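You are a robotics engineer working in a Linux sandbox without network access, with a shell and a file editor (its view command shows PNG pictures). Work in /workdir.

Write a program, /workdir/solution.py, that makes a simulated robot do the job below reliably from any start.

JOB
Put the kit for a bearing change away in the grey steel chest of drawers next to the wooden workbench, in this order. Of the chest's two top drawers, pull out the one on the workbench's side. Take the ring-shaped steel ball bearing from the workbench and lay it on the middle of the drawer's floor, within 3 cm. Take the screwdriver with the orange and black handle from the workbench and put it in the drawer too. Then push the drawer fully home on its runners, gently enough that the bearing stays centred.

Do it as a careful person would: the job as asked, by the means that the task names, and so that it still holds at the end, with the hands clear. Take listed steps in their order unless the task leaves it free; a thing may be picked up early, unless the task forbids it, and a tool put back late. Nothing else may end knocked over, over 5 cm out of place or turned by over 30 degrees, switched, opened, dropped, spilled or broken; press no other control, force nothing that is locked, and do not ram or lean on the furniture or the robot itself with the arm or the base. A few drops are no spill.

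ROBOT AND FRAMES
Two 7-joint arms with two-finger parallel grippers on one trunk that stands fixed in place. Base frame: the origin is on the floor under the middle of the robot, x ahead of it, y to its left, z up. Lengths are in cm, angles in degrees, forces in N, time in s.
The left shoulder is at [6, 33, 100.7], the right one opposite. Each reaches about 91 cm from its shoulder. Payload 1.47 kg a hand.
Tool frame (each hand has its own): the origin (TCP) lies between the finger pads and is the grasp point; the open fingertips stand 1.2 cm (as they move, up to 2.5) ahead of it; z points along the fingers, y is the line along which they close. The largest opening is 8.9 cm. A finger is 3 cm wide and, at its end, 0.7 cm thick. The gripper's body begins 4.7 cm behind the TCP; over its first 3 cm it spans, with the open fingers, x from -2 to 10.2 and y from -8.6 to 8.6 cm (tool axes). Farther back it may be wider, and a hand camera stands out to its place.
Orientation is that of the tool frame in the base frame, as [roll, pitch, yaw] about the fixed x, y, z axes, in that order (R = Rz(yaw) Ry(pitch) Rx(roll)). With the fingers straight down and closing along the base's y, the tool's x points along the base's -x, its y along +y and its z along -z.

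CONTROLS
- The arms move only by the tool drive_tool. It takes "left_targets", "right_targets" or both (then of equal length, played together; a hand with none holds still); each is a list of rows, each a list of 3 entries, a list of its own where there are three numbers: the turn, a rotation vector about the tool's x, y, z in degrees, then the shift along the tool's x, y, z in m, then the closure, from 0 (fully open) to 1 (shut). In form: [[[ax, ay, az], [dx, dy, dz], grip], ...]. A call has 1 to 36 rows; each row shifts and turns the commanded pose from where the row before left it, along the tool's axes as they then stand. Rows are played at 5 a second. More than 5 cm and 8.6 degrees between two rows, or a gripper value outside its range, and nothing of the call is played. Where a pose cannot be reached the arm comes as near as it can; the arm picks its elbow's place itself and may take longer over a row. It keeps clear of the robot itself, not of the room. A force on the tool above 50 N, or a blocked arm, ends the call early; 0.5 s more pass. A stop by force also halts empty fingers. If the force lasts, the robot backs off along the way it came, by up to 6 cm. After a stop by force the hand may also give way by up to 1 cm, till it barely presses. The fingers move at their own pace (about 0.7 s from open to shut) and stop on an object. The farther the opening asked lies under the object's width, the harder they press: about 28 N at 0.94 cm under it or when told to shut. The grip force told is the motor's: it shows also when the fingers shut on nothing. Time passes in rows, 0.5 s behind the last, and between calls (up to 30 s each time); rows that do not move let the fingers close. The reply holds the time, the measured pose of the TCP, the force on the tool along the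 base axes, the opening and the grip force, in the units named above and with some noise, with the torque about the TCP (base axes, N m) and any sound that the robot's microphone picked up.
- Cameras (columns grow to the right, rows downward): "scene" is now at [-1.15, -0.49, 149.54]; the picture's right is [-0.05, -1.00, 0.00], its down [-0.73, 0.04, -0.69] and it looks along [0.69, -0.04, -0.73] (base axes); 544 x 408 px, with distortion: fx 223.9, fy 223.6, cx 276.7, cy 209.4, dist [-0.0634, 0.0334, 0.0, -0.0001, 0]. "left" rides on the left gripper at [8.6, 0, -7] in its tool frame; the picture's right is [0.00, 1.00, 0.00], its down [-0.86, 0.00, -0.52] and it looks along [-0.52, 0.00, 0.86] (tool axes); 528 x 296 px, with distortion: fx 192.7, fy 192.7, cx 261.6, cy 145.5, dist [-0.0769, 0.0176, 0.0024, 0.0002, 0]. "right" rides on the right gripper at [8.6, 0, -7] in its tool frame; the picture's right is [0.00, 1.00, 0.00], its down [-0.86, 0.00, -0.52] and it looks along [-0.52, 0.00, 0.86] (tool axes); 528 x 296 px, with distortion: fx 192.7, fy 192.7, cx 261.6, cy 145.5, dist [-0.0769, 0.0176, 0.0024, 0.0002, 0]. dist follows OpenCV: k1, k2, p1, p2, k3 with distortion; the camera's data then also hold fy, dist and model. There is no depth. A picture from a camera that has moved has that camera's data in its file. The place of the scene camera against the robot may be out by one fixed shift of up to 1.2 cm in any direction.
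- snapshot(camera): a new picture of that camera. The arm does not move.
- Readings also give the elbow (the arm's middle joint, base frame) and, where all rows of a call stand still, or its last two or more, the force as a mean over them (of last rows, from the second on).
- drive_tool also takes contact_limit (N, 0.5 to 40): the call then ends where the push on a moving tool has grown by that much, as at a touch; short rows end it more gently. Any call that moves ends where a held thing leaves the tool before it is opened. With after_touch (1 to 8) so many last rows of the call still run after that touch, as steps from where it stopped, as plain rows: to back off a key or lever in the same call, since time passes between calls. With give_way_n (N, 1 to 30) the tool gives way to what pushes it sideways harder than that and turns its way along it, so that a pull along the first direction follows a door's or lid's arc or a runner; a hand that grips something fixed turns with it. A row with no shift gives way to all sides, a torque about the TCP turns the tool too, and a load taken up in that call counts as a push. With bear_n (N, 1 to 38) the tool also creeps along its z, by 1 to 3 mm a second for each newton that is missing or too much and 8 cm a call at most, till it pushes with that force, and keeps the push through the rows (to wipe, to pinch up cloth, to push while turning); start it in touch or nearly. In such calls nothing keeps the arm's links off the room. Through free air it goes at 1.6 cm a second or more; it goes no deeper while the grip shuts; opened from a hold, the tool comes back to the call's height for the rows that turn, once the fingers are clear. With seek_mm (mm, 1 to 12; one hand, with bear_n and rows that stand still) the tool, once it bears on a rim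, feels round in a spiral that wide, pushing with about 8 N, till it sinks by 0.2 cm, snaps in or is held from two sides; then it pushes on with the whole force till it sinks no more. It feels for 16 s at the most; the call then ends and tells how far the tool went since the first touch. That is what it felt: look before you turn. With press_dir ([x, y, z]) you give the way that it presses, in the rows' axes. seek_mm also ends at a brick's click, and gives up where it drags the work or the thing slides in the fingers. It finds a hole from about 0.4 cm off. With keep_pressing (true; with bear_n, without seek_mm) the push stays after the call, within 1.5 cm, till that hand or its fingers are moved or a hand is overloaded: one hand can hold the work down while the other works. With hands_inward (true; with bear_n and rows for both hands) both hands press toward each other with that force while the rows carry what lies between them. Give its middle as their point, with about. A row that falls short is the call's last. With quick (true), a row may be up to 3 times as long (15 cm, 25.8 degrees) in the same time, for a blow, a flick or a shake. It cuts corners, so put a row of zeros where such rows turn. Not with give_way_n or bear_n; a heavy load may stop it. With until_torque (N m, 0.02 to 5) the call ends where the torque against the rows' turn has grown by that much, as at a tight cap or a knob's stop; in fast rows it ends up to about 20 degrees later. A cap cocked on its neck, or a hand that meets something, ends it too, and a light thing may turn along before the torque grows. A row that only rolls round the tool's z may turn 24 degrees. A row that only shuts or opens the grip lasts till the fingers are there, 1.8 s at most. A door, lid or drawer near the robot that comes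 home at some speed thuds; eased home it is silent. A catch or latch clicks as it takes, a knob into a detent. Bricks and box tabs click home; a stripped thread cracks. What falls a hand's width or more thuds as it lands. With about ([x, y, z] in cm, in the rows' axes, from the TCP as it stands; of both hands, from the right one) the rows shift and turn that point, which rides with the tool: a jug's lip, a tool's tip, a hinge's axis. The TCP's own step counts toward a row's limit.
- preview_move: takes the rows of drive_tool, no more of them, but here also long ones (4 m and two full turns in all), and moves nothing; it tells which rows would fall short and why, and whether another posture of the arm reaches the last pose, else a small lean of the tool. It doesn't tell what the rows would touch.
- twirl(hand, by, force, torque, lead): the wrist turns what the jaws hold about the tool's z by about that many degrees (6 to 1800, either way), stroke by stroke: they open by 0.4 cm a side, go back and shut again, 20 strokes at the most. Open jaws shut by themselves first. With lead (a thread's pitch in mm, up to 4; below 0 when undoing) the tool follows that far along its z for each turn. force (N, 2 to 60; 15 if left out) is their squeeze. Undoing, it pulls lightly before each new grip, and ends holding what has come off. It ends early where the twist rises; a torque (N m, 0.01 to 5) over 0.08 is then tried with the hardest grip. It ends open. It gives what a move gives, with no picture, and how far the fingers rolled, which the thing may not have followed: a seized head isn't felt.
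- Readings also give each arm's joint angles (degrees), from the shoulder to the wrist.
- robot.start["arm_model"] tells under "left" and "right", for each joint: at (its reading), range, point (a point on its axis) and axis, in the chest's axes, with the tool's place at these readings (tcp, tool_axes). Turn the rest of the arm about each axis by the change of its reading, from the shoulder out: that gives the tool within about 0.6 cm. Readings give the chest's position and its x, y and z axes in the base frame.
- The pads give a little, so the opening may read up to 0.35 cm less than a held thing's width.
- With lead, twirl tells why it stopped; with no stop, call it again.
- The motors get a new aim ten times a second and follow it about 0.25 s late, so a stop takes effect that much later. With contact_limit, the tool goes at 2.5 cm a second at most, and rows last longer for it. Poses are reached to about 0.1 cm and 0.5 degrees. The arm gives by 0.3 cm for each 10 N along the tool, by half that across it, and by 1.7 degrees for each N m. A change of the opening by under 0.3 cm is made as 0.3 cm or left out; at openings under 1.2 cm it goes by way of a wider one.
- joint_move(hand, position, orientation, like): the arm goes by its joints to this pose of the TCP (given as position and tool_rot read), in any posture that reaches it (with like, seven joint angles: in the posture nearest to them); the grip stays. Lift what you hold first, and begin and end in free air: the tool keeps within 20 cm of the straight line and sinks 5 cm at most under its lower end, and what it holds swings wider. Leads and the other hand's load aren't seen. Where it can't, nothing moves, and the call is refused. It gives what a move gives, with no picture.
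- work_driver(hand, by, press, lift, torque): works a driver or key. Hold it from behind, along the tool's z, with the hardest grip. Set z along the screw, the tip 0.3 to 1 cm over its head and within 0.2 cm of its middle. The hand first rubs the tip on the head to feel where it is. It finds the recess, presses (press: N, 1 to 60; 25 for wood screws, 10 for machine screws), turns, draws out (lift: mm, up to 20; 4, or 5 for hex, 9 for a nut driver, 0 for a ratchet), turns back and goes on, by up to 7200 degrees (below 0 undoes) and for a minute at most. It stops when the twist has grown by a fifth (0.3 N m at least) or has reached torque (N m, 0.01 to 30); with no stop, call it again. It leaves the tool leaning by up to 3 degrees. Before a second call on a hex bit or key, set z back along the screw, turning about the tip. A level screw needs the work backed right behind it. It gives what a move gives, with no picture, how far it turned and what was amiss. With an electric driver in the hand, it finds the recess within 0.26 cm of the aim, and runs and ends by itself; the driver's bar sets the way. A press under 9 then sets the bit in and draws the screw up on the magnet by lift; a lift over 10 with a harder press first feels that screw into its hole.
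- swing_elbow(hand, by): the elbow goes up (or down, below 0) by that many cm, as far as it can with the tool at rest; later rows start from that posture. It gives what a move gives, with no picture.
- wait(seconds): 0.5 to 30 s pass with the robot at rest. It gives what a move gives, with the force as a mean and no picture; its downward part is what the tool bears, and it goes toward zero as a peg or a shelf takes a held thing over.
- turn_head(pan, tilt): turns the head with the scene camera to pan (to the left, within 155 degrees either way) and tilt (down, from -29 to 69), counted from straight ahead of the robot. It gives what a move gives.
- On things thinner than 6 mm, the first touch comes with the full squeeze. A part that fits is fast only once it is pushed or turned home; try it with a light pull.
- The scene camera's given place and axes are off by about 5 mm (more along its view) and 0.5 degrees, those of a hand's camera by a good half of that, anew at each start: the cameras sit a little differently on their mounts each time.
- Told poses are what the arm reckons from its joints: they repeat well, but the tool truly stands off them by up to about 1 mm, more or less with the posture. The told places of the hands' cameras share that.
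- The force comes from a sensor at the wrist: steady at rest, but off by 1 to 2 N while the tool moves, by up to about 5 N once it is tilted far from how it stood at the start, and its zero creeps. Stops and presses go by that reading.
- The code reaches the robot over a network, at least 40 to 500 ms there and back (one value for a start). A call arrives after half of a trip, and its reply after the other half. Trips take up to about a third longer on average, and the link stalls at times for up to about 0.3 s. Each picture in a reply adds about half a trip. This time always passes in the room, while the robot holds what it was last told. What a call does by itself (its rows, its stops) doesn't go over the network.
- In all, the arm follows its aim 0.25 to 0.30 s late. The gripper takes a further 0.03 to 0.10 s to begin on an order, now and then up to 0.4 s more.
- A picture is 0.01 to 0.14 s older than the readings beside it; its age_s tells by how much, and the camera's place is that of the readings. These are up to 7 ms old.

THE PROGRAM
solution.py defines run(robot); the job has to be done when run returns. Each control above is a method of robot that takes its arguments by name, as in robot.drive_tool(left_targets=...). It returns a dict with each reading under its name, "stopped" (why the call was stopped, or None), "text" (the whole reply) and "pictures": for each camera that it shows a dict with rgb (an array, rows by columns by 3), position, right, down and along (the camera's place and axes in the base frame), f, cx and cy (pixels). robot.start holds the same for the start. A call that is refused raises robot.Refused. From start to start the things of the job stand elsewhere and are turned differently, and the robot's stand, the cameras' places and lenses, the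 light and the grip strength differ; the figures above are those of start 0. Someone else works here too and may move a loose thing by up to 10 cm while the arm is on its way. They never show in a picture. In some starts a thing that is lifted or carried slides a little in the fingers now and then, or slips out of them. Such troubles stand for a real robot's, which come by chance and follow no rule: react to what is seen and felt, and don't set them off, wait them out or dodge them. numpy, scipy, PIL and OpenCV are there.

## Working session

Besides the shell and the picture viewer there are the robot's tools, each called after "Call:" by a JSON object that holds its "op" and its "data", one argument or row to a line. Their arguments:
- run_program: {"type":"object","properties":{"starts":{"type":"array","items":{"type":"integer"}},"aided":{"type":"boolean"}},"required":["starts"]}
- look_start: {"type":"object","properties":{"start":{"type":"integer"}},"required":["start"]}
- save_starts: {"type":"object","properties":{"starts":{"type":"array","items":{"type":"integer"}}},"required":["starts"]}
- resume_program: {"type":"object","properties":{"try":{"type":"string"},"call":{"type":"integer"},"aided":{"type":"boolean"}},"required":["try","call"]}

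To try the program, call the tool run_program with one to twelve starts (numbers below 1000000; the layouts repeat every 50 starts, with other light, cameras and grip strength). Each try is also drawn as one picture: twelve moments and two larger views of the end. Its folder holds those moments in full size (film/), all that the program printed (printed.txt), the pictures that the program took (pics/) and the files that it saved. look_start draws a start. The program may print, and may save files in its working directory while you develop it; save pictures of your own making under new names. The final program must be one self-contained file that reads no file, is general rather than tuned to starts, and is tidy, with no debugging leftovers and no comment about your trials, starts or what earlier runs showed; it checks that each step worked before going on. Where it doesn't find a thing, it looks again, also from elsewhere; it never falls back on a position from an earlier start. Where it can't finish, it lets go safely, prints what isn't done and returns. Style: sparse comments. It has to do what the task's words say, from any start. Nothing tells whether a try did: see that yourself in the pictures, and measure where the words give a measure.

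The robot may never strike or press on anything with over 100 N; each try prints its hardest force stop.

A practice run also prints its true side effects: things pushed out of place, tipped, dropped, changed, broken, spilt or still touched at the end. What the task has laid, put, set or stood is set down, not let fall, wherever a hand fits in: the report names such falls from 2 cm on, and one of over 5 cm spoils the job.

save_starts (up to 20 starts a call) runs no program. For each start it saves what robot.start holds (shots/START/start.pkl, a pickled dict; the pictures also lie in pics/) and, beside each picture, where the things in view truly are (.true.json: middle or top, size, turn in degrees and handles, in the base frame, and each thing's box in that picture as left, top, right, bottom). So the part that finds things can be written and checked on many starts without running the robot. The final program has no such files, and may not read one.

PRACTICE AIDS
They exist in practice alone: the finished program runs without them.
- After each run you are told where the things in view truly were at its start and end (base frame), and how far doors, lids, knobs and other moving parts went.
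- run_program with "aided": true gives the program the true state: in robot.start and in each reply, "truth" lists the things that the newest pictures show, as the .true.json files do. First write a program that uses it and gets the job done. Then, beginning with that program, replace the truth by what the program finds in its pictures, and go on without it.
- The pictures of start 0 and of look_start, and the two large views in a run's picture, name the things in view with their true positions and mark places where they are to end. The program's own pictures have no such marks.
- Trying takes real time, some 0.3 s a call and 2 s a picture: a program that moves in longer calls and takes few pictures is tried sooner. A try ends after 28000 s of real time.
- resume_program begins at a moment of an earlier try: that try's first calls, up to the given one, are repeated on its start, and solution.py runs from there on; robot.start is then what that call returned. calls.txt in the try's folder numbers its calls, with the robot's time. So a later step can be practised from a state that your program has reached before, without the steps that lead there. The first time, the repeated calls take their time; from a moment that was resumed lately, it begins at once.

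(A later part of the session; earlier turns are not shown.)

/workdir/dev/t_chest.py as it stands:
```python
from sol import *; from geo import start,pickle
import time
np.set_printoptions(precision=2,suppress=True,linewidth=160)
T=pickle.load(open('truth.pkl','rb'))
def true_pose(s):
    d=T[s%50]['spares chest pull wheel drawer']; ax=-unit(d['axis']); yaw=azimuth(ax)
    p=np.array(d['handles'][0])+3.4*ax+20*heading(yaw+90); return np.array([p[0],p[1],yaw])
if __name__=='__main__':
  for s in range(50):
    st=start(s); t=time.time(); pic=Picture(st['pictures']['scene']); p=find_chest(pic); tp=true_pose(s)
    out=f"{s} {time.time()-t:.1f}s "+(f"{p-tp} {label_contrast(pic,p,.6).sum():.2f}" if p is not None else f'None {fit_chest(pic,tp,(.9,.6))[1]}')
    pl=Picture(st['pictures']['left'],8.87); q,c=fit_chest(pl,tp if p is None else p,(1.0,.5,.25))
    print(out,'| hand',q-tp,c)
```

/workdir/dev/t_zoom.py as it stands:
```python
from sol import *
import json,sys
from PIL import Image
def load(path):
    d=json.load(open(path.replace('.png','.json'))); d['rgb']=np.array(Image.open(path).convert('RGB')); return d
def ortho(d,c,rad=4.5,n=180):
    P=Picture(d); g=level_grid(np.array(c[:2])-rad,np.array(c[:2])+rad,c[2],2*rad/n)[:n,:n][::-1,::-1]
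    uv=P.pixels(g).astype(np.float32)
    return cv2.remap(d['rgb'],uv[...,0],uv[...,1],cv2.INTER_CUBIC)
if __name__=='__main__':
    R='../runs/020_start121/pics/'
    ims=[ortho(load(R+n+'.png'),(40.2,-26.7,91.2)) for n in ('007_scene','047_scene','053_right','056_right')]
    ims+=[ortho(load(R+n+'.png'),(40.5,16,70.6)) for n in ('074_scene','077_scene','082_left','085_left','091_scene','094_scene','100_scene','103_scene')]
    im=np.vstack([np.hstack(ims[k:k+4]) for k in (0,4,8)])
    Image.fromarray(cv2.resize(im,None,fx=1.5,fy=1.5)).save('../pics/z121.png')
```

```bash
cd /workdir && cat src/a_head.py src/d_site.py; cat dev/t_162.py
```

```text
"""Put a ball bearing and a screwdriver away in the top drawer next to the workbench.

Lengths are in cm, angles in degrees, forces in N; positions are in the robot's base frame.
"""
from collections import namedtuple
from copy import copy
from itertools import chain, product

import cv2
import numpy as np
from scipy import ndimage
from scipy.optimize import minimize
from scipy.spatial import cKDTree
from scipy.spatial.transform import Rotation

# The robot
HANDS = ("left", "right")
MAX_OPENING, FINGER_WIDTH, FINGER_THICKNESS = 8.87, 3.0, 0.7
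PLATE_FRONT, PLATE_TOP = 16.0, 74.0
PARKED = np.array([39.0, -67.0, -27.0, 104.0, -33.0, 130.0, -137.0])

# The chest. Depths count from the face of the shut drawers.
CHEST_TOP, CHEST_DEPTH, CHEST_EDGE, COLUMN_PITCH = 88.0, 50.0, 1.1, 40.6
LABEL_HEIGHTS, LABEL_LENGTH, LABEL_WIDTH = (83.8, 65.1, 46.4), 13.2, 2.5
FRONT_HALF_WIDTH, FRONT_BOTTOM, FRONT_TOP, FRONT_THICKNESS = 19.0, 67.5, 86.5, 1.9
BAR_HEIGHT, BAR_STANDOFF, BAR_DIAMETER = 75.0, 3.4, 1.0
FLOOR_HEIGHT, FLOOR_HALF_WIDTH, FLOOR_LENGTH, WALL_TOP = 69.4, 17.4, 42.6, 85.3
FLOOR_MIDDLE = FRONT_THICKNESS + FLOOR_LENGTH / 2
TRAVEL = 33.7

# The workbench and the kit
BENCH_TOP = 90.0
BEARING_DIAMETER, BEARING_HEIGHT = 4.2, 1.2
HANDLE_DIAMETER = 3.1
TOOLS_HEIGHT = 3.4

UP = np.array([0.0, 0.0, 1.0])


class Trouble(Exception):
    """A step that cannot be done."""


def other(hand):
    return HANDS[1 - HANDS.index(hand)]


def best(candidates):
    return max(candidates, key=lambda candidate: candidate.score, default=None)


# ---------------------------------------------------------------- geometry

def unit(v):
    v = np.asarray(v, float)
    return v / np.linalg.norm(v, axis=-1, keepdims=True)


def heading(angle):
    a = np.radians(angle)
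    return np.stack([np.cos(a), np.sin(a), np.zeros_like(a)], -1)


def azimuth(v):
    return np.degrees(np.arctan2(v[..., 1], v[..., 0]))


def wrap(angle):
    return (angle + 180) % 360 - 180


def turn(axis, angle):
    """Rotation matrices about the axis x, y or z."""
    a = np.radians(np.asarray(angle, float))
    i, j = {"x": (1, 2), "y": (2, 0), "z": (0, 1)}[axis]
    r = np.zeros(a.shape + (3, 3))
    r[..., 3 - i - j, 3 - i - j] = 1
    r[..., i, i] = r[..., j, j] = np.cos(a)
    r[..., j, i], r[..., i, j] = np.sin(a), -np.sin(a)
    return r


def apply(r, v):
    return (r @ np.asarray(v, float)[..., None])[..., 0]


def transposed(r):
    return np.swapaxes(r, -1, -2)


def downward(facing, lean=0.0, roll=0.0):
    """Fingers down with the camera on the side `facing`; the wrist leans to that side and rolls across it."""
    return turn("z", facing) @ turn("x", roll) @ turn("y", lean) @ turn("x", 180)


def tip_length(opening):
    """How far the fingertips stand ahead of the TCP; they swing forward as they close."""
    return 1.2 + 5.5 * (np.sqrt(1 - ((opening / 2 - 0.9) / 5.5) ** 2) - 0.764)


def fingers_at(point, level, r, opening):
    """The tool's pose with its axis through the point and the fingers' lowest corner at this level."""
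    corner = FINGER_WIDTH / 2 * abs(r[2, 0]) + (opening / 2 + FINGER_THICKNESS) * abs(r[2, 1])
    reach = (point[2] - level - corner) / -r[2, 2]
    return point + (reach - tip_length(opening)) * r[:, 2], r


# ---------------------------------------------------------------- the room

def box_distance(points, boxes):
    """Distance from points to each box (low corner, high corner); below 0 inside."""
    beyond = np.maximum(boxes[:, 0] - points[..., None, :], points[..., None, :] - boxes[:, 1])
    return np.linalg.norm(np.maximum(beyond, 0), axis=-1) + np.minimum(beyond.max(-1), 0)


STAND = np.array([[(-14, -46, 0), (PLATE_FRONT + 0.8, 46, PLATE_TOP + 0.8)], [(-13, -4.5, 0), (-4.5, 4.5, 150)],
                  [(-12, -7, 142), (4, 7, 160)]], float)


class Site:
    """The chest and the workbench. Local axes: depth into the chest, across toward the bench, and height."""

    def __init__(self, front, side):
        self.side, self.column = side, 0 if side > 0 else 1
        self.pulled = 0.0
        self.bench_front = self.bench_edge = None
        self.set_pose(front)

    def set_pose(self, front):
        self.yaw = front[2]
        self.inward, self.benchward = heading(self.yaw), self.side * heading(self.yaw + 90)
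        self.origin = np.array([front[0], front[1], 0]) + COLUMN_PITCH / 2 * self.benchward

    def pose(self):
        return np.array([*(self.origin - COLUMN_PITCH / 2 * self.benchward)[:2], self.yaw])

    @classmethod
    def beside_bench(cls, picture, front):
        """The site for this pose of the chest, if a wooden top adjoins it on one side."""
        depth, across = np.meshgrid(np.arange(-45, 45, 0.5), np.arange(0, 70, 0.5), indexing="ij")
        for side in (-1, 1):
            site = cls(front, side)
            wood = picture.wood(site.at(depth, across, BENCH_TOP))
            wood = ndimage.binary_opening(wood, iterations=2)
            if wood[:, 80:].mean() < 0.3:
                continue
            site.bench_front = depth[np.argmax(wood[:, 80:].mean(1) > 0.4), 0]
            site.bench_edge = across[0, np.argmax(wood[depth[:, 0] > site.bench_front].mean(0) > 0.4)]
            if FRONT_HALF_WIDTH - 2 < site.bench_edge < 45:
                return site
        return None

    def at(self, depth, across, height):
        return self.origin + np.stack(np.broadcast_arrays(depth, across, height), -1) @ self.axes()

    def axes(self):
        return np.array([self.inward, self.benchward, UP])

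    def local(self, points):
        return (points - self.origin) @ self.axes().T

    def floor_middle(self):
        return self.at(FLOOR_MIDDLE - self.pulled, 0, FLOOR_HEIGHT)

    def clear_of_walls(self, place, margin):
        """The nearest place on the drawer's floor that keeps this far from its walls."""
        limits = np.array([FLOOR_LENGTH / 2, FLOOR_HALF_WIDTH, margin]) - margin
        return self.floor_middle() + np.clip(self.axes() @ (place - self.floor_middle()), -limits, limits) @ self.axes()

    def room_to_pull(self):
        """How far the drawer can come out before its runners end or its front nears the robot's stand."""
        corner = self.at(0, np.array([-1, 1]) * FRONT_HALF_WIDTH, 0)[:, 0].min()
        bar = self.at(-BAR_STANDOFF, 0, 0)[0]
        return min(TRAVEL - 2.5, (min(corner - 0.8, bar - 4.2) - PLATE_FRONT) / self.inward[0])

    def on_surface(self, points, height, margin=0.0):
        """Which points lie over the bench, the chest's top, the drawer's floor or the robot's stand."""
        depth, across, _ = np.moveaxis(self.local(points), -1, 0)
        if height == BENCH_TOP:
            return (depth > self.bench_front + margin) & (depth < CHEST_DEPTH - 2) & (across > self.bench_edge + margin)
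        if height == CHEST_TOP:
            return (depth > CHEST_EDGE + margin) & (depth < 30) & (np.abs(across - 7) < 13 - margin)
        if height == FLOOR_HEIGHT:
            return ((np.abs(depth + self.pulled - FLOOR_MIDDLE) < FLOOR_LENGTH / 2 - margin)
                    & (np.abs(across) < FLOOR_HALF_WIDTH - margin))
        return (points[..., 0] < PLATE_FRONT - margin) & (points[..., 0] > 0) & (np.abs(points[..., 1]) < 24)

    def boxes(self):
        half, far, front = COLUMN_PITCH / 2, -1.5 * COLUMN_PITCH, -self.pulled
        return np.array([
            [(self.bench_front, self.bench_edge, 0), (CHEST_DEPTH, 200, BENCH_TOP)],
            [(CHEST_EDGE, far, WALL_TOP), (CHEST_DEPTH, half, CHEST_TOP)],
            [(10, far, CHEST_TOP), (CHEST_DEPTH, 0, CHEST_TOP + 9)],  # what stands on the chest
            [(-BAR_STANDOFF, far, 0), (CHEST_DEPTH, -half, FRONT_TOP)],
            [(front, -half, 0), (CHEST_DEPTH, half, FLOOR_HEIGHT)],
            [(front, -FRONT_HALF_WIDTH, FRONT_BOTTOM), (front + FRONT_THICKNESS, FRONT_HALF_WIDTH, FRONT_TOP)],
            [(front, FLOOR_HALF_WIDTH, 0), (CHEST_DEPTH, FRONT_HALF_WIDTH, WALL_TOP)],
            [(front, -FRONT_HALF_WIDTH, 0), (CHEST_DEPTH, -FLOOR_HALF_WIDTH, WALL_TOP)],
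            [(CHEST_DEPTH, -200, 0), (200, 200, 300)]], float)  # the wall

    def distance(self, points):
        return np.minimum(box_distance(self.local(points), self.boxes()).min(-1), box_distance(points, STAND).min(-1))


class Clutter:
    """Other things that lie on a surface, as points under them."""

    def __init__(self, points, top):
        self.tree = cKDTree(np.vstack([np.reshape(points, (-1, 3))[:, :2], [1e3, 1e3]]))
        self.top = top

    def distance(self, points):
        flat = self.tree.query(points[..., :2], distance_upper_bound=15)[0]
        return np.hypot(np.minimum(flat, 15), np.maximum(points[..., 2] - self.top, 0))


def bench_clutter(picture, site, own=None):
    """What isn't wood on the bench, apart from the points `own`."""
    depth, across = np.meshgrid(np.arange(site.bench_front + 2.5, CHEST_DEPTH - 4, 0.4),
                                np.arange(site.bench_edge + 2.5, site.bench_edge + 75, 0.4), indexing="ij")
    points = site.at(depth, across, BENCH_TOP + 0.7)
    warmth, redness = picture.sample(picture.warmth, points), picture.sample(picture.redness, points)
    wood = picture.wood(points)
    if not wood.any():
        return Clutter([], BENCH_TOP)
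    foreign = (warmth < 0.5 * np.median(warmth[wood])) | (np.abs(redness - np.median(redness[wood])) > 0.15)
    points = points[ndimage.binary_opening(foreign, np.ones((2, 2)))]
    if own is not None:
        points = points[Clutter(own, 1e3).distance(points) > 3.4]
    return Clutter(points, BENCH_TOP + TOOLS_HEIGHT)


# ---------------------------------------------------------------- the kit and how it is held

# What stays the same between taking a thing and putting it down; `shift` is toward the fingers' lower corner.
Style = namedtuple("Style", "lean flip shift cost")


class Kit:
    """A thing to put away; `body` holds points along it from its grip point, each with a radius."""

    def __init__(self, name, find, width, grip_height, grip_shift, body, styles, rolls):
        self.name, self.find, self.width = name, find, width
        self.grip_height, self.grip_shift = grip_height, grip_shift
        self.body, self.styles, self.rolls = np.array(body, float), styles, rolls
        self.is_round = len(body) == 1
        self.opening = width + 2.6

    def outline(self, place, yaw):
        return place + (self.grip_shift + self.body[:, :1]) * heading(yaw)

    def grasp(self, place, yaw, style, roll):
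        """The tool's pose with the fingers down on the surface."""
        r = downward(yaw + style.flip, style.lean, roll)
        point = place + self.grip_shift * heading(yaw) + self.grip_height * UP - style.shift * r[:, 0]
        return fingers_at(point, place[2], r, self.width)

    def held_spheres(self, style):
        p, r = self.grasp(np.zeros(3), 0.0, style, 0.0)
        return np.column_stack([(self.outline(self.grip_height * UP, 0.0) - p) @ r, self.body[:, 1]])

    def is_held(self, opening):
        return self.width - 0.9 < opening < self.width + 0.5


# Leaning back, the camera would look straight down on the polished faces. The last grips fit in beside a wall.
BEARING_STYLES = [Style(lean, 0, 0.75 * np.clip(lean / 14, -1, 1), float(lean < 0))
                  for lean in (0, 10, -10, 17, -17, 24, -24, 30, -30, 36, -38, -46)]
BEARING_STYLES += [Style(lean, 0, 0.1, 2.0) for lean in (20, 27)]
SCREWDRIVER_STYLES = [Style(lean, flip, 0.0, 0.0) for lean in (0, 13, -13, 26, -26, -38) for flip in (0, 180)]

BEARING = Kit("ball bearing", find_bearing, BEARING_DIAMETER, grip_height=0.8, grip_shift=0.0,
              body=[(0, 2.1)], styles=BEARING_STYLES, rolls=(0,))
SCREWDRIVER = Kit("screwdriver", find_screwdriver, 3.2, grip_height=HANDLE_DIAMETER / 2, grip_shift=0.5,
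                  body=[(-3.6, 1.7), (0, 1.7), (3.8, 1.5), (7.5, 0.5), (11, 0.5), (14.8, 0.5)],
                  styles=SCREWDRIVER_STYLES, rolls=(0, 9, -9, 18, -18))


from t_zoom import *
from t_chest import true_pose
import glob
np.set_printoptions(precision=2,suppress=True,linewidth=200)
print('true',true_pose(12))
ims=[]
for p in sorted(glob.glob('../runs/029_start162/pics/*scene.png')):
    d=load(p); P=Picture(d); F=find_chest(P); ims.append(d['rgb'])
    tp,tc=fit_chest(P,np.array(true_pose(12),float),(0.9,0.6))
    site=Site(tp,-1); depth, across = np.meshgrid(np.arange(-45, 45, 0.5), np.arange(0, 70, 0.5), indexing="ij")
    pts=site.at(depth,across,BENCH_TOP); w=P.wood(pts)
    print(p[-13:],[f for f in F],'| at truth',tp,tc,'wood',round(w[:,80:].mean(),2),'warm',np.nanpercentile(P.sample(P.warmth,pts[100:,90:]),[10,50,90]),'red',np.nanpercentile(P.sample(P.redness,pts[100:,90:]),[10,50,90]))
ims+=[0*ims[0]]*(-len(ims)%3)
Image.fromarray(np.vstack([np.hstack(ims[k:k+3]) for k in range(0,len(ims),3)])).save('../pics/z162.png')
```

```bash
cd /workdir && ls shots | tr '\n' ' '; ls shots/0 shots/0/pics; ls runs | tr '\n' ' '; cat dev/t_zoom.py dev/t_all.py dev/t_chest.py | head -120
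```

```text
0 1 10 11 12 13 14 15 16 17 18 19 2 20 21 22 23 24 25 26 27 28 29 3 30 31 32 33 34 35 36 37 38 39 4 40 41 42 43 44 45 46 47 48 49 5 6 7 8 9 shots/0:
pics
start.pkl

shots/0/pics:
000_left.json
000_left.png
000_left.true.json
000_right.json
000_right.png
000_right.true.json
000_scene.json
000_scene.png
000_scene.true.json
002_start1 006_start0 007_start0 008_start1 009_start1 010_start22 011_start1 012_start1 013_start0 013_start1 013_start12 013_start22 014_start0 015_start0 016_start10 016_start12 016_start27 016_start3 016_start45 016_start7 017_start10 017_start2 017_start26 017_start30 017_start33 017_start36 017_start40 017_start5 018_start26 018_start33 018_start36 019_start104 019_start106 019_start108 019_start109 019_start111 019_start113 020_start114 020_start115 020_start116 020_start117 020_start118 020_start119 020_start120 020_start121 020_start123 020_start124 021_start21 021_start4 021_start9 022_start16 022_start21 022_start4 023_start25 023_start28 023_start29 024_start28 024_start29 024_start31 025_start32 025_start34 025_start35 026_start34 027_start37 027_start38 028_start131 028_start134 028_start139 028_start141 028_start142 028_start143 028_start144 028_start146 028_start147 028_start148 028_start149 028_start178 029_start150 029_start151 029_start152 029_start153 029_start155 029_start157 029_start160 029_start162 029_start171 029_start172 029_start176 029_start180 from sol import *
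import json,sys
from PIL import Image
def load(path):
    d=json.load(open(path.replace('.png','.json'))); d['rgb']=np.array(Image.open(path).convert('RGB')); return d
def ortho(d,c,rad=4.5,n=180):
    P=Picture(d); g=level_grid(np.array(c[:2])-rad,np.array(c[:2])+rad,c[2],2*rad/n)[:n,:n][::-1,::-1]
    uv=P.pixels(g).astype(np.float32)
    return cv2.remap(d['rgb'],uv[...,0],uv[...,1],cv2.INTER_CUBIC)
if __name__=='__main__':
    R='../runs/020_start121/pics/'
    ims=[ortho(load(R+n+'.png'),(40.2,-26.7,91.2)) for n in ('007_scene','047_scene','053_right','056_right')]
    ims+=[ortho(load(R+n+'.png'),(40.5,16,70.6)) for n in ('074_scene','077_scene','082_left','085_left','091_scene','094_scene','100_scene','103_scene')]
    im=np.vstack([np.hstack(ims[k:k+4]) for k in (0,4,8)])
    Image.fromarray(cv2.resize(im,None,fx=1.5,fy=1.5)).save('../pics/z121.png')
from t_zoom import *
from t_plan import setup
import pickle,re
np.set_printoptions(precision=2,suppress=True)
V=pickle.load(open('views.pkl','rb')); sites={}; errs=[]
for o in V:
    s=int(re.search(r'start(\d+)',o['path'])[1])%50
    if s not in sites: sites[s]=setup(s)
    j,site=sites[s]; site.pulled=site.room_to_pull()
    P=Picture(load(o['path']),o['w'])
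    if o['kind']:
        g=j.spot(BEARING,P,[o['place'][2]],o['place'])
        e=np.linalg.norm(g.place-o['place']) if g else 99; errs.append(e)
        if e>0.15: print('DIFF',o['path'],o['place'],g)
    elif 'start121' in o['path']:
        print(o['path'][8:],j.spot(BEARING,P,[BENCH_TOP,FLOOR_HEIGHT,CHEST_TOP,PLATE_TOP]))
print(len(errs),np.percentile(errs,[50,95,100]))
from sol import *; from geo import start,pickle
import time
np.set_printoptions(precision=2,suppress=True,linewidth=160)
T=pickle.load(open('truth.pkl','rb'))
def true_pose(s):
    d=T[s%50]['spares chest pull wheel drawer']; ax=-unit(d['axis']); yaw=azimuth(ax)
    p=np.array(d['handles'][0])+3.4*ax+20*heading(yaw+90); return np.array([p[0],p[1],yaw])
if __name__=='__main__':
  for s in range(50):
    st=start(s); t=time.time(); pic=Picture(st['pictures']['scene']); p=find_chest(pic); tp=true_pose(s)
    out=f"{s} {time.time()-t:.1f}s "+(f"{p-tp} {label_contrast(pic,p,.6).sum():.2f}" if p is not None else f'None {fit_chest(pic,tp,(.9,.6))[1]}')
    pl=Picture(st['pictures']['left'],8.87); q,c=fit_chest(pl,tp if p is None else p,(1.0,.5,.25))
    print(out,'| hand',q-tp,c)
```

```bash
cd /workdir && cat src/b_arm.py src/f_job.py
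```

```text
# ---------------------------------------------------------------- arm model

# Spheres round the links of the right arm: (link, place in its frame, radius)
LINK_SPHERES = [
    (0, (0, 0, 0), 5.8), (0, (0, 0, -10), 5.5), (0, (0, 0, -20), 6.3),
    (1, (0, 9, 0), 5.5), (1, (0, 9, 8), 5.2), (1, (0, 8, 14), 5.2), (1, (0, 1, 17), 5.2),
    (2, (0, 0, 23), 5.0),
    (3, (0, 0, 0), 5.2), (3, (0, -7, 0), 5.2), (3, (-3.5, -7.5, 7), 5.0), (3, (-7, -7, 13), 5.0),
    (3, (-7.7, 0, 15), 4.6),
    (4, (0, 0, -12.5), 4.6), (4, (0, -3.5, -6.5), 4.2), (4, (0, -5, 0), 4.3),
    (5, (0, 1, 0), 4.5), (5, (-7.6, 0, -1.5), 4.6), (5, (-7.6, 0, 3.5), 4.6), (5, (-7.6, 0, 8), 4.6)]
BASE_SPHERES, FOREARM_SPHERE, LINK_MARGIN = 3, 13, 1.0


def hand_spheres(opening):
    """Spheres (x, y, z, radius) round the gripper and its camera in the tool frame, without the fingers."""
    knuckle = 3.2 + 0.42 * opening
    return np.array([(0, 0, -13.5, 4.6), (0, 2, -9.5, 3.8), (0, -2, -9.5, 3.8), (0, knuckle, -5.8, 1.7),
                     (0, -knuckle, -5.8, 1.7), (8.6, 0, -7, 2.0), (6, 0, -10.5, 1.8)])


def finger_spheres(opening):
    y, z = opening / 2 + 0.4, tip_length(opening)
    return np.array([(x, side * y, z - back, 0.8) for x in (0.9, -0.9) for side in (1, -1) for back in (0.6, 3)])


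class Arm:
    """Kinematics of one arm for batches of postures; the joints turn about z, y, z, y, z, y, z."""

    def __init__(self, start, hand):
        model = start["arm_model"][hand]
        self.limits = np.array(model["range"], float)
        origin = np.array(start["chest position"], float)
        rot, shift, points, axes = np.eye(3), np.zeros(3), [], []
        for point, axis, angle in zip(np.array(model["point"]), unit(model["axis"]), model["at"]):
            points.append(rot @ point + shift)
            axes.append(rot @ axis)
            back = Rotation.from_rotvec(-angle * axis, degrees=True).as_matrix()
            rot, shift = rot @ back, shift + rot @ (point - back @ point)
        self.sign = np.sign(np.sum(axes, axis=1))
        self.shoulder = points[0] + origin
        self.upper, self.fore = points[3] - points[0], points[4] - points[3]
        to_tcp = rot @ model["tcp"] + shift - points[4]
        self.offset, self.tool = to_tcp * [1, 0, 0], to_tcp * [0, 0, 1]
        self.mount = np.round(rot @ np.array(model["tool_axes"]).T)
        mirror = [1, -1, 1] if hand == "left" else [1, 1, 1]
        self.sphere_link = np.array([s[0] for s in LINK_SPHERES])
        self.sphere_place = np.array([s[1] for s in LINK_SPHERES], float) * mirror
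        self.sphere_radius = np.array([s[2] for s in LINK_SPHERES])

    def forward(self, q):
        """The TCP, the tool's rotation, and the origin and rotation of each link."""
        angles = np.asarray(q, float) * self.sign
        rot, place = np.eye(3), np.broadcast_to(self.shoulder, angles.shape[:-1] + (3,))
        steps = {3: self.upper, 4: self.fore, 6: self.offset}
        places, rots = [], []
        for k, axis in enumerate("zyzyzyz"):
            if k in steps:
                place = place + rot @ steps[k]
            rot = rot @ turn(axis, angles[..., k])
            places.append(place)
            rots.append(rot)
        return place + rot @ self.tool, rot @ self.mount, np.stack(places, -2), np.stack(rots, -3)

    def postures(self, p, r, step=5):
        """Elbow-up postures that reach the poses, in closed form for each angle of the last joint.

        Returns the postures and, for each, the index of its pose.
        """
        last = np.arange(-165, 166, step, dtype=float)
        index, a7 = np.repeat(np.arange(len(p)), len(last)), np.tile(last, len(p))
        r6 = r[index] @ self.mount.T @ turn("z", -a7)
        v = apply(transposed(r6), self.shoulder - p[index]) + self.tool + self.offset
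        lu, lf = np.linalg.norm(self.upper), np.linalg.norm(self.fore)
        bend = (np.sum(v * v, -1) - lu ** 2 - lf ** 2) / (2 * lu * lf)
        straight = np.arctan2(self.upper[0], self.upper[2]) - np.arctan2(self.fore[0], self.fore[2])
        a4 = np.degrees(straight + np.arccos(np.clip(bend, -1, 1)))
        u = -self.fore - apply(turn("y", -a4), self.upper)
        ratio = u[:, 2] / np.hypot(v[:, 0], v[:, 2])
        found = []
        for branch in (1, -1):
            a6 = wrap(np.degrees(np.arctan2(-v[:, 0], v[:, 2]) + branch * np.arccos(np.clip(ratio, -1, 1))))
            a5 = wrap(azimuth(u) - azimuth(apply(turn("y", a6), v)))
            r3 = r6 @ turn("y", -a6) @ turn("z", -a5) @ turn("y", -a4)
            for side in (1, -1):
                a2 = side * np.degrees(np.arccos(np.clip(r3[:, 2, 2], -1, 1)))
                a1 = azimuth(side * r3[:, :, 2])
                a3 = azimuth(side * r3[:, 2, :] * [-1, 1, 1])
                q = np.stack([a1, a2, a3, a4, a5, a6, a7], -1) * self.sign
                ok = (np.abs(bend) < 1) & (np.abs(ratio) < 1) & (self.slack(q) > 0)
                ok &= (np.abs(a3) < 90) & (np.abs(a5) < 135) & (a6 > 0) & (np.abs(a2) < 85)
                found.append((q[ok], index[ok]))
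        return np.concatenate([f[0] for f in found]), np.concatenate([f[1] for f in found])

    def slack(self, q):
        """Degrees left to the nearest joint stop or to the stretched elbow."""
        stops = np.minimum(q - self.limits[:, 0], self.limits[:, 1] - q).min(-1)
        return np.minimum(stops, q[..., 3] - 24)

    def follow(self, q, p, r):
        """The postures that the least joint motion gives for nearby poses, and by how much they miss."""
        for _ in range(3):
            tcp, rot, places, rots = self.forward(q)
            axes = np.stack([rots[:, k, :, 1 if k % 2 else 2] * self.sign[k] for k in range(7)], 1)
            jacobian = np.concatenate([np.cross(axes, tcp[:, None] - places), 20 * axes], -1)
            error = np.concatenate([p - tcp, 10 * np.cross(transposed(rot), transposed(r)).sum(1)], -1)
            gram = transposed(jacobian) @ jacobian + 0.1 * np.eye(6)
            q = q + np.clip(np.degrees(jacobian @ np.linalg.solve(gram, error[..., None]))[..., 0], -15, 15)
        return q, np.linalg.norm(error, axis=-1)

    def spheres(self, q, extra):
        """Centres and radii of the spheres round the arm, then of `extra` ones given in the tool frame."""
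        tcp, rot, places, rots = self.forward(q)
        links = places[..., self.sphere_link, :] + apply(rots[..., self.sphere_link, :, :], self.sphere_place)
        hand = tcp[..., None, :] + extra[:, :3] @ transposed(rot)
        return np.concatenate([links, hand], -2), np.r_[self.sphere_radius + LINK_MARGIN, extra[:, 3]]


# ---------------------------------------------------------------- driving the robot

class Body:
    """The robot's latest readings and the moves that the job is made of."""

    def __init__(self, robot):
        self.robot = robot
        self.readings = dict(robot.start)
        self.arms = {hand: Arm(robot.start, hand) for hand in HANDS}
        self.aim = {hand: self.pose(hand) for hand in HANDS}
        self.closure = {hand: 1 - min(self.opening(hand) / MAX_OPENING, 1) for hand in HANDS}

    def call(self, control, **arguments):
        reply = getattr(self.robot, control)(**arguments)
        self.readings.update(reply)
        debug_call(self, control, arguments, reply)  # DBG
        return reply

    def pose(self, hand):
        r = Rotation.from_euler("xyz", self.readings[hand + "_tool_rot"], degrees=True).as_matrix()
        return np.array(self.readings[hand + "_position"], float), r

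    def joints(self, hand):
        return np.array(self.readings[hand + "_joint angles"], float)

    def opening(self, hand):
        return self.readings[hand + "_grip_width"]

    def force(self, hand):
        return np.array(self.readings[hand + "_wrist_force"], float)

    def look(self, camera):
        data = self.call("snapshot", camera=camera)["pictures"][camera]
        return Picture(data, self.opening(camera) if camera in HANDS else None)

    def rows(self, hand, poses, length, angle):
        """Rows for straight moves through the poses, each with the pose where it ends."""
        (p, r), rows = self.aim[hand], []
        for goal, goal_r in poses:
            swing = Rotation.from_matrix(r.T @ goal_r).as_rotvec(degrees=True)
            steps = 1 + int(max(np.linalg.norm(goal - p) / length, np.linalg.norm(swing) / angle))
            shift, step = (goal - p) / steps, Rotation.from_rotvec(swing / steps, degrees=True).as_matrix()
            for _ in range(steps):
                row = [(swing / steps).tolist(), (r.T @ shift / 100).tolist(), self.closure[hand]]
                p, r = p + shift, r @ step
                rows.append((row, (p, r)))
        return rows

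    def can_follow(self, hand, poses):
        rows = [row for row, _ in self.rows(hand, poses, 400, 360)]
        print('DBG preview', self.robot.preview_move(**{hand + "_targets": rows})["text"][:400])
        return "fall short" not in self.robot.preview_move(**{hand + "_targets": rows})["text"]

    def move(self, hand, poses, speed=20.0, touch=None, rest=0, loaded=False):
        """Straight moves through poses at this speed (cm/s); False if a touch or anything else ended them.

        A loaded hand lags behind its aim, which is then no sign of having fallen short.
        """
        rows = self.rows(hand, poses, speed / 5, 8.4)
        rows += [([[0.0] * 3, [0.0] * 3, self.closure[hand]], rows[-1][1] if rows else self.aim[hand])] * rest
        limit = {} if touch is None else {"contact_limit": touch}
        for k in range(0, len(rows), 36):
            part = rows[k:k + 36]
            reply = self.call("drive_tool", **{hand + "_targets": [row for row, _ in part]}, **limit)
            if reply["stopped"] or "out of reach" in reply["text"]:
                self.aim[hand] = self.pose(hand)
                return False
            self.aim[hand] = part[-1][1]
        miss = np.linalg.norm(self.pose(hand)[0] - self.aim[hand][0])
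        if miss > 0.3 and not loaded:
            self.aim[hand] = self.pose(hand)
        return loaded or miss < 2.0

    def shift(self, hand, by, **how):
        p, r = self.aim[hand]
        return self.move(hand, [(p + by, r)], **how)

    def grip(self, hand, opening):
        self.closure[hand] = float(np.clip(1 - opening / MAX_OPENING, 0, 1))
        self.move(hand, [], rest=3)

    def take_posture(self, hand, goal, stride=42):
        """Goes by the joints, in stages short enough for the arm to keep to the postures asked."""
        for _ in range(12):
            here = self.joints(hand)
            if np.abs(goal - here).max() < 2:
                return True
            stages = np.ceil(np.abs(goal - here).max() / stride)
            q = here + (goal - here) / stages
            p, r = self.arms[hand].forward(q)[:2]
            try:
                reply = self.call("joint_move", hand=hand, position=p.tolist(), like=q.tolist(),
                                  orientation=Rotation.from_matrix(r).as_euler("xyz", degrees=True).tolist())
            except self.robot.Refused:
                print('DBG! refused', np.round(self.joints(hand)), np.round(q))
                return False
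            self.aim[hand] = self.pose(hand) if reply["stopped"] else (p, r)
            if np.abs(self.joints(hand) - q).max() > 10: print('DBG! posture', here.round(), q.round(), self.joints(hand).round())
            if reply["stopped"] or stages == 1:
                return not reply["stopped"] and np.abs(self.joints(hand) - goal).max() < 40
        return False


# ---------------------------------------------------------------- the job

HANDLE_OPENING = 2.9
HEAD_VIEWS = ((0, 50), (-20, 48), (22, 58), (0, 68), (-40, 50), (45, 50), (0, 35))
Transfer = namedtuple("Transfer", "score pick style placings")
Carry = namedtuple("Carry", "score lift across descent way_out")


class Job:
    def __init__(self, robot):
        self.body = Body(robot)
        self.site = self.overview = None
        self.ready = {hand: self.body.joints(hand) for hand in HANDS}
        self.way_out = {hand: [] for hand in HANDS}
        self.sighted, self.stowed = {}, {}

    # -- getting about

    def planner(self, hand, opening, held=None, clutter=None):
        low = finger_spheres(opening) if held is None else np.vstack([finger_spheres(opening), held])
        return Planner(hand, self.body.arms, self.site, opening, low, clutter)

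    def withdraw(self, hand):
        """Back along the way the hand came in, and up to where it may swing freely."""
        way, self.way_out[hand] = self.way_out[hand], []
        for touch in (None, 15):
            way = [pose for pose in way if pose[0][2] > self.body.pose(hand)[0][2]]
            if not way or self.body.move(hand, way, touch=touch):
                break
        rise = ENTRY_HEIGHT - self.body.pose(hand)[0][2]
        if rise > 1.5:
            self.body.shift(hand, rise * UP, touch=15 if rise > 5 else None)

    def swing_to(self, hand, q):
        self.withdraw(hand)
        here = self.body.joints(hand)
        ways = [[q], [(here + q) / 2 + [0, -15, 0, -10, 0, 10, 0], q], [self.ready[hand], q]]
        if self.site is not None:
            planner = self.planner(hand, MAX_OPENING)
            ways.sort(key=lambda way: -min(planner.sweep([here] + way), 3))
            print('DBG sweep', [float(round(planner.sweep([here] + way), 1)) for way in ways])
        for way in ways:
            if all(self.body.take_posture(hand, posture) for posture in way):
                return
        raise Trouble(f"the {hand} arm cannot get into position")

    def park(self, *hands):
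        body = self.body
        for hand in hands or HANDS:
            if np.linalg.norm(body.pose(hand)[0] - body.arms[hand].forward(PARKED)[0]) > 2:
                self.swing_to(hand, PARKED)
                body.take_posture(hand, PARKED, stride=12)  # the elbow too, so that it is out of the other arm's way

    def enter(self, plan):
        """Goes to the beginning of a plan; False if the route doesn't work from the posture reached."""
        self.park(other(plan.hand))
        self.swing_to(plan.hand, plan.first)
        return plan.planner.allows(self.body.joints(plan.hand), plan.route)

    def go_down(self, hand, pose, **how):
        """Moves on along a route and remembers the way back."""
        self.way_out[hand].insert(0, self.body.aim[hand])
        return self.body.move(hand, [pose], **how)

    # -- looking

    def head_pictures(self, views=HEAD_VIEWS):
        self.park()
        for pan, tilt in views:
            self.body.call("turn_head", pan=pan, tilt=tilt)
            self.body.call("wait", seconds=0.5)
            yield self.body.look("scene")

    def hand_pictures(self, places, facings, leans=(0,)):
        """A picture from each of the places at which a hand can hold its camera."""
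        attitudes = [(facing, lean) for facing in facings for lean in leans]
        costs = [0.02 * (abs(wrap(facing - facings[0])) + abs(lean - leans[0])) for facing, lean in attitudes]
< truncated lines 299-538 >
... *crossing((top, r), entry, self.site, long_way), look] for long_way in (False, True)]
            if max(p[2], end[0][2]) < WALL_TOP:
                ways.append([(low, r), *crossing((low, r), check, self.site), check])
            routes += [[(p, r), *way, check, end, look, entry] for way in ways]
            costs += [cost + effort(way) for way in ways]
        plans = planner.from_here(q, routes, np.array(costs))
        if not plans:
            return None
        route = plans[0].route
        return Carry(plans[0].score, route[1], route[2:-5], route[-5:-2], route[-2:])

    def plan_transfer(self, kit, sighting, clutter, targets, target_clutter, barred):
        """The best way to take the thing and put it on one of the targets, or None."""
        options = []
        for hand in HANDS:
            picker = self.planner(hand, kit.opening, clutter=clutter)
            for style in kit.styles:
                if targets and (hand, style) not in barred:
                    picks = picker.from_anywhere(*self.pick_routes(kit, hand, style, sighting), self.body.joints(hand))
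                    options += [(picks, style)] if picks else []
        chosen = Transfer(-np.inf, None, None, None)
        for picks, style in sorted(options, key=lambda option: -option[0][0].score):
            hand = picks[0].hand
            if picks[0].score < chosen.score + 0.5:
                break
            routes, costs = self.place_routes(kit, hand, style, targets)
            carrier = self.planner(hand, kit.opening, kit.held_spheres(style), target_clutter)
            places = carrier.from_anywhere(routes, costs, picks[0].last, tries=300)
            placings = [(plan, costs[plan.tag]) for plan in {plan.tag: plan for plan in places}.values()][:16]
            tried = []
            for pick in picks if places else []:
                if len(tried) == 4 or pick.score + places[0].score + 0.5 < chosen.score:
                    break
                if all(np.abs(pick.last - q).max() > 35 for q in tried):
                    tried.append(pick.last)
                    carry = self.plan_carry(pick.last, placings)
                    if carry and pick.score + carry.score > chosen.score:
                        chosen = Transfer(pick.score + carry.score, pick, style, placings)
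        return chosen if chosen.pick else None

    def close_in(self, kit, sighting, transfer):
        """Brings the open hand over the thing, looking twice on the way.

        Gives the pose to grip it in, or None if it isn't where it was thought to be; and the latest sighting.
        """
        body, hand, route = self.body, transfer.pick.hand, transfer.pick.route
        rotation = route[-1][1]
        roll = np.degrees(np.arcsin(-rotation[2, 1]))
        body.grip(hand, kit.opening)
        for stage, tolerance in ((1, 4.5), (2, 2.0)):
            if not self.go_down(hand, route[stage], speed=12, rest=2):
                return None, (None, None)
            picture = body.look(hand)
            seen = self.spot(kit, picture, [sighting.place[2]], sighting.place)
            print('DBG! look', kit.name, stage, seen)
            if seen is None or seen.upright:
                return None, (seen, picture)
            if kit.is_round:
                sighting, seen = (s._replace(yaw=azimuth(rotation[:, 0])) for s in (sighting, seen))
            elif stage == 2 and abs(wrap(seen.yaw - sighting.yaw)) > 160:
                seen = seen._replace(yaw=seen.yaw + 180)  # too little of the shaft shows from so near
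            route = approach(kit.grasp(seen.place, seen.yaw, transfer.style, roll), body.arms[hand].shoulder)
            if (np.linalg.norm(seen.place - sighting.place) > tolerance or abs(wrap(seen.yaw - sighting.yaw)) > 25
                    or not transfer.pick.planner.allows(body.joints(hand), [body.aim[hand]] + route[2:])):
                return None, (seen, picture)
            sighting = seen
        body.move(hand, [route[2]], speed=8)
        return route[3], (sighting, picture)

    def reach(self, hand, pose):
        return self.go_down(hand, pose, touch=5) or self.body.pose(hand)[0][2] < pose[0][2] + 0.3

    def grasp(self, kit, hand):
        self.body.grip(hand, 0)
        print('DBG! grip', self.body.opening(hand), self.body.force(hand))
        if kit.is_held(self.body.opening(hand)):
            return True
        self.body.grip(hand, kit.opening)
        return False

    def carry(self, kit, hand, plan):
        """Lifts the held thing and takes it to just over its place; False if it is lost or the way is blocked."""
        body = self.body
        in_drawer = plan.across[-1][0][2] < WALL_TOP
        for poses, speed, way_out in (([plan.lift], 8, self.way_out[hand]),
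                                      (plan.across, 12, plan.way_out if in_drawer else []),
                                      (plan.descent[:-1], 10, plan.way_out)):
            self.way_out[hand] = way_out
            if not (body.move(hand, poses, speed=speed) and kit.is_held(body.opening(hand))):
                print('DBG! carry ended', body.readings['stopped'], body.pose(hand)[0], body.opening(hand))
                return False
        return True

    def put_down(self, kit, hand, pose):
        """Lowers the held thing until it rests, and lets go; False if it is lost or doesn't get there."""
        body = self.body
        p, r = pose
        self.go_down(hand, (p + 1.2 * UP, r), touch=8)
        for limit in (4, 12):
            if not kit.is_held(body.opening(hand)):
                return False
            body.move(hand, [(p - 1.0 * UP, r)], speed=1.5, touch=limit)
            if body.pose(hand)[0][2] < p[2] + 0.8:
                break
        print('DBG! set', body.pose(hand)[0] - p, body.opening(hand), body.force(hand))
        if body.pose(hand)[0][2] > p[2] + 1.8 or not kit.is_held(body.opening(hand)):
            return False
        body.grip(hand, kit.opening)
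        return True

    def put_back(self, kit, pick):
        """Returns a thing that is still in the hand to where it was taken from."""
        print('DBG! put back')
        self.swing_to(pick.hand, pick.first)
        for pose in pick.route[1:-1]:
            self.go_down(pick.hand, pose, speed=10)
        if not self.put_down(kit, pick.hand, pick.route[-1]) and kit.is_held(self.body.opening(pick.hand)):
            raise Trouble(f"the {kit.name} cannot be put down")

    def look_back(self, kit, hand, place):
        """Draws the hand back from a thing just put down and looks where it lies."""
        way = self.way_out[hand]
        self.way_out[hand] = way[2:]
        self.body.move(hand, way[:2], speed=8, rest=2)
        picture = self.body.look(hand)
        height = FLOOR_HEIGHT if place[2] < WALL_TOP else BENCH_TOP
        sighting = self.spot(kit, picture, [height], place)
        print('DBG! placed', sighting, self.site.floor_middle())
        return (sighting, picture) if sighting else self.search(kit)

    def choose_transfer(self, kit, sighting, picture, barred):
        """Into the drawer if one hand can do it, else to a handier place on the bench."""
        site = self.site
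        clutter, taken = self.clutter_round(kit, sighting, picture), self.drawer_clutter(kit)
        transfer = self.plan_transfer(kit, sighting, clutter, drawer_targets(kit, site, taken), taken, barred)
        if transfer is None:
            on_bench = clutter if sighting.place[2] == BENCH_TOP else bench_clutter(self.overview, site)
            transfer = self.plan_transfer(kit, sighting, clutter, bench_targets(kit, site, on_bench), on_bench, barred)
        return transfer

    def move_thing(self, kit, transfer, pose):
        """Takes the thing that lies under the hand and sets it down; gives where, or None if that failed."""
        hand = transfer.pick.hand
        if not self.reach(hand, pose):
            return None
        plan = self.plan_carry(self.body.joints(hand), transfer.placings)
        print('DBG! carry', plan and round(plan.score, 1), plan and self.site.local(plan.descent[-1][0]) + [self.site.pulled, 0, 0])
        if plan is None or not self.grasp(kit, hand):
            return None
        if self.carry(kit, hand, plan) and self.put_down(kit, hand, plan.descent[-1]):
            return plan.descent[-1][0]
        if kit.is_held(self.body.opening(hand)):
            self.put_back(kit, transfer.pick)
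        else:
            print(f"The {kit.name} slipped out of the fingers; looking for it.")
        return None

    def plan_rake(self, sighting, picture):
        site, height = self.site, sighting.place[2]
        if height == FLOOR_HEIGHT:
            goal = site.floor_middle() - 5 * site.inward
        elif height == BENCH_TOP:
            goal = site.at(site.bench_front + 18, site.bench_edge + 20, height)
        else:
            return None
        clutter = self.clutter_round(BEARING, sighting, picture)
        return best(plan for hand in HANDS for plan in self.planner(hand, 0.0, clutter=clutter).from_anywhere(
            *raking_routes(sighting, goal, self.body.arms[hand].shoulder), self.body.joints(hand), key=3, tries=300))

    def rake(self, sighting, picture):
        """Tips the bearing over if it stands on edge, else drags it into the open.

        Gives a new sighting and its picture if, from close by, it turns out to lie flat after all.
        """
        body, height = self.body, sighting.place[2]
        if height == FLOOR_HEIGHT:
            sighting = sighting._replace(place=self.site.clear_of_walls(sighting.place, BEARING_DIAMETER / 2 + 0.1))
        plan = self.plan_rake(sighting, picture)
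        print('DBG! rake', sighting, plan and (plan.hand, plan.score, plan.tag))
        if plan is None:
            raise Trouble(f"the {BEARING.name} lies out of reach")
        hand = plan.hand
        if not (self.enter(plan) and self.go_down(hand, plan.route[1], speed=12)):
            return None, None
        body.grip(hand, 0)
        picture = body.look(hand)
        seen = self.spot(BEARING, picture, [height], sighting.place, 3.0)
        print('DBG! rake sees', seen)
        if seen and sighting.upright and not seen.upright:
            return seen, picture
        error = seen.place - sighting.place if seen and seen.upright == sighting.upright else np.zeros(3)
        check, start, end, *way_out = [(p + error, r) for p, r in plan.route[2:]]
        if self.go_down(hand, check, touch=8):
            self.go_down(hand, start, speed=1.5, touch=3)
            body.shift(hand, -0.2 * UP, loaded=True)
            print('DBG! rake at', body.pose(hand)[0] - start[0], body.force(hand))
            if body.shift(hand, end[0] - start[0], touch=15, loaded=True):
                self.way_out[hand] = way_out
        return None, None

    def stow(self, kit):
        """Puts the thing in its place; one that slipped is taken up again, wherever it fell."""
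        sighting, picture = self.sighted.pop(kit, (None, None))
        failed, failed_at = [], np.zeros(3)
        for _ in range(20):
            if sighting is None:
                sighting, picture = self.search(kit)
            if np.linalg.norm(sighting.place - failed_at) > 4:
                failed, failed_at = [], sighting.place
            barred = [way for way in failed if failed.count(way) > 1]
            transfer = None if sighting.upright else self.choose_transfer(kit, sighting, picture, barred)
            if (transfer is None or len(failed) > 4) and self.is_stowed(kit, sighting):
                print(f"The {kit.name} slipped into its place and cannot be taken up again.")
                break
            if transfer is None and kit is BEARING:
                sighting, picture = self.rake(sighting, picture)
                continue
            if transfer is None:
                raise Trouble(f"the {kit.name} lies out of reach")
            hand = transfer.pick.hand
            failed.append((hand, transfer.style))
            print('DBG! plan', kit.name, hand, transfer.style, round(transfer.pick.score, 1), round(transfer.score, 1))
            if not self.enter(transfer.pick):
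                print('DBG! barred')
                continue
            pose, (sighting, picture) = self.close_in(kit, sighting, transfer)
            if pose is None:
                continue
            place = self.move_thing(kit, transfer, pose)
            sighting, picture = (None, None) if place is None else self.look_back(kit, hand, place)
            if sighting and self.is_stowed(kit, sighting):
                break
        else:
            raise Trouble(f"the {kit.name} could not be put in its place")
        self.stowed[kit] = sighting

    def is_stowed(self, kit, sighting, tolerance=1.7):
        if sighting.place[2] != FLOOR_HEIGHT or sighting.upright:
            return False
        return kit is not BEARING or np.linalg.norm(sighting.place - self.site.floor_middle()) < tolerance

    def check_kit(self):
        """Looks into the drawer once more, and puts right what no longer lies in its place."""
        for _ in range(3):
            missing = list(self.stowed)
            for picture in chain(self.drawer_pictures(), self.head_pictures(HEAD_VIEWS[:3])):
                sightings = {kit: self.spot(kit, picture, [FLOOR_HEIGHT]) for kit in missing}
                print('DBG! check', list(sightings.values()), self.site.floor_middle())
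                missing = [kit for kit, seen in sightings.items() if not (seen and self.is_stowed(kit, seen, 2.2))]
                if not missing:
                    return
            self.stow(missing[0])
        raise Trouble("the kit does not stay in its place")

    def let_go(self):
        """Sets down what a hand still holds, and draws the hands clear."""
        body = self.body
        for hand in HANDS:
            if body.closure[hand] == 1 and body.opening(hand) > 0.5:
                if not self.holds_bar(hand):
                    body.shift(hand, (FLOOR_HEIGHT - body.pose(hand)[0][2]) * UP, touch=6)
                body.grip(hand, body.opening(hand) + 2)
            self.withdraw(hand)


def run(robot):
    np.set_printoptions(precision=2, suppress=True, linewidth=200, legacy="1.25")  # DBG
    job = Job(robot)
    steps = [("find the drawer", job.survey), ("pull the drawer out", job.open_drawer),
             ("lay the bearing on the middle of its floor", lambda: job.stow(BEARING)),
             ("put the screwdriver in", lambda: job.stow(SCREWDRIVER)),
             ("see that both lie in place", job.check_kit), ("push the drawer home", job.close_drawer)]
    for k, (_, step) in enumerate(steps):
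        try:
            step()
        except (Trouble, robot.Refused) as reason:
            print(f"Stopped: {reason}. Not done: {'; '.join(name for name, _ in steps[k:])}.")
            job.let_go()
            return
    print("Done: the bearing and the screwdriver are in the drawer, and it is shut.")
```

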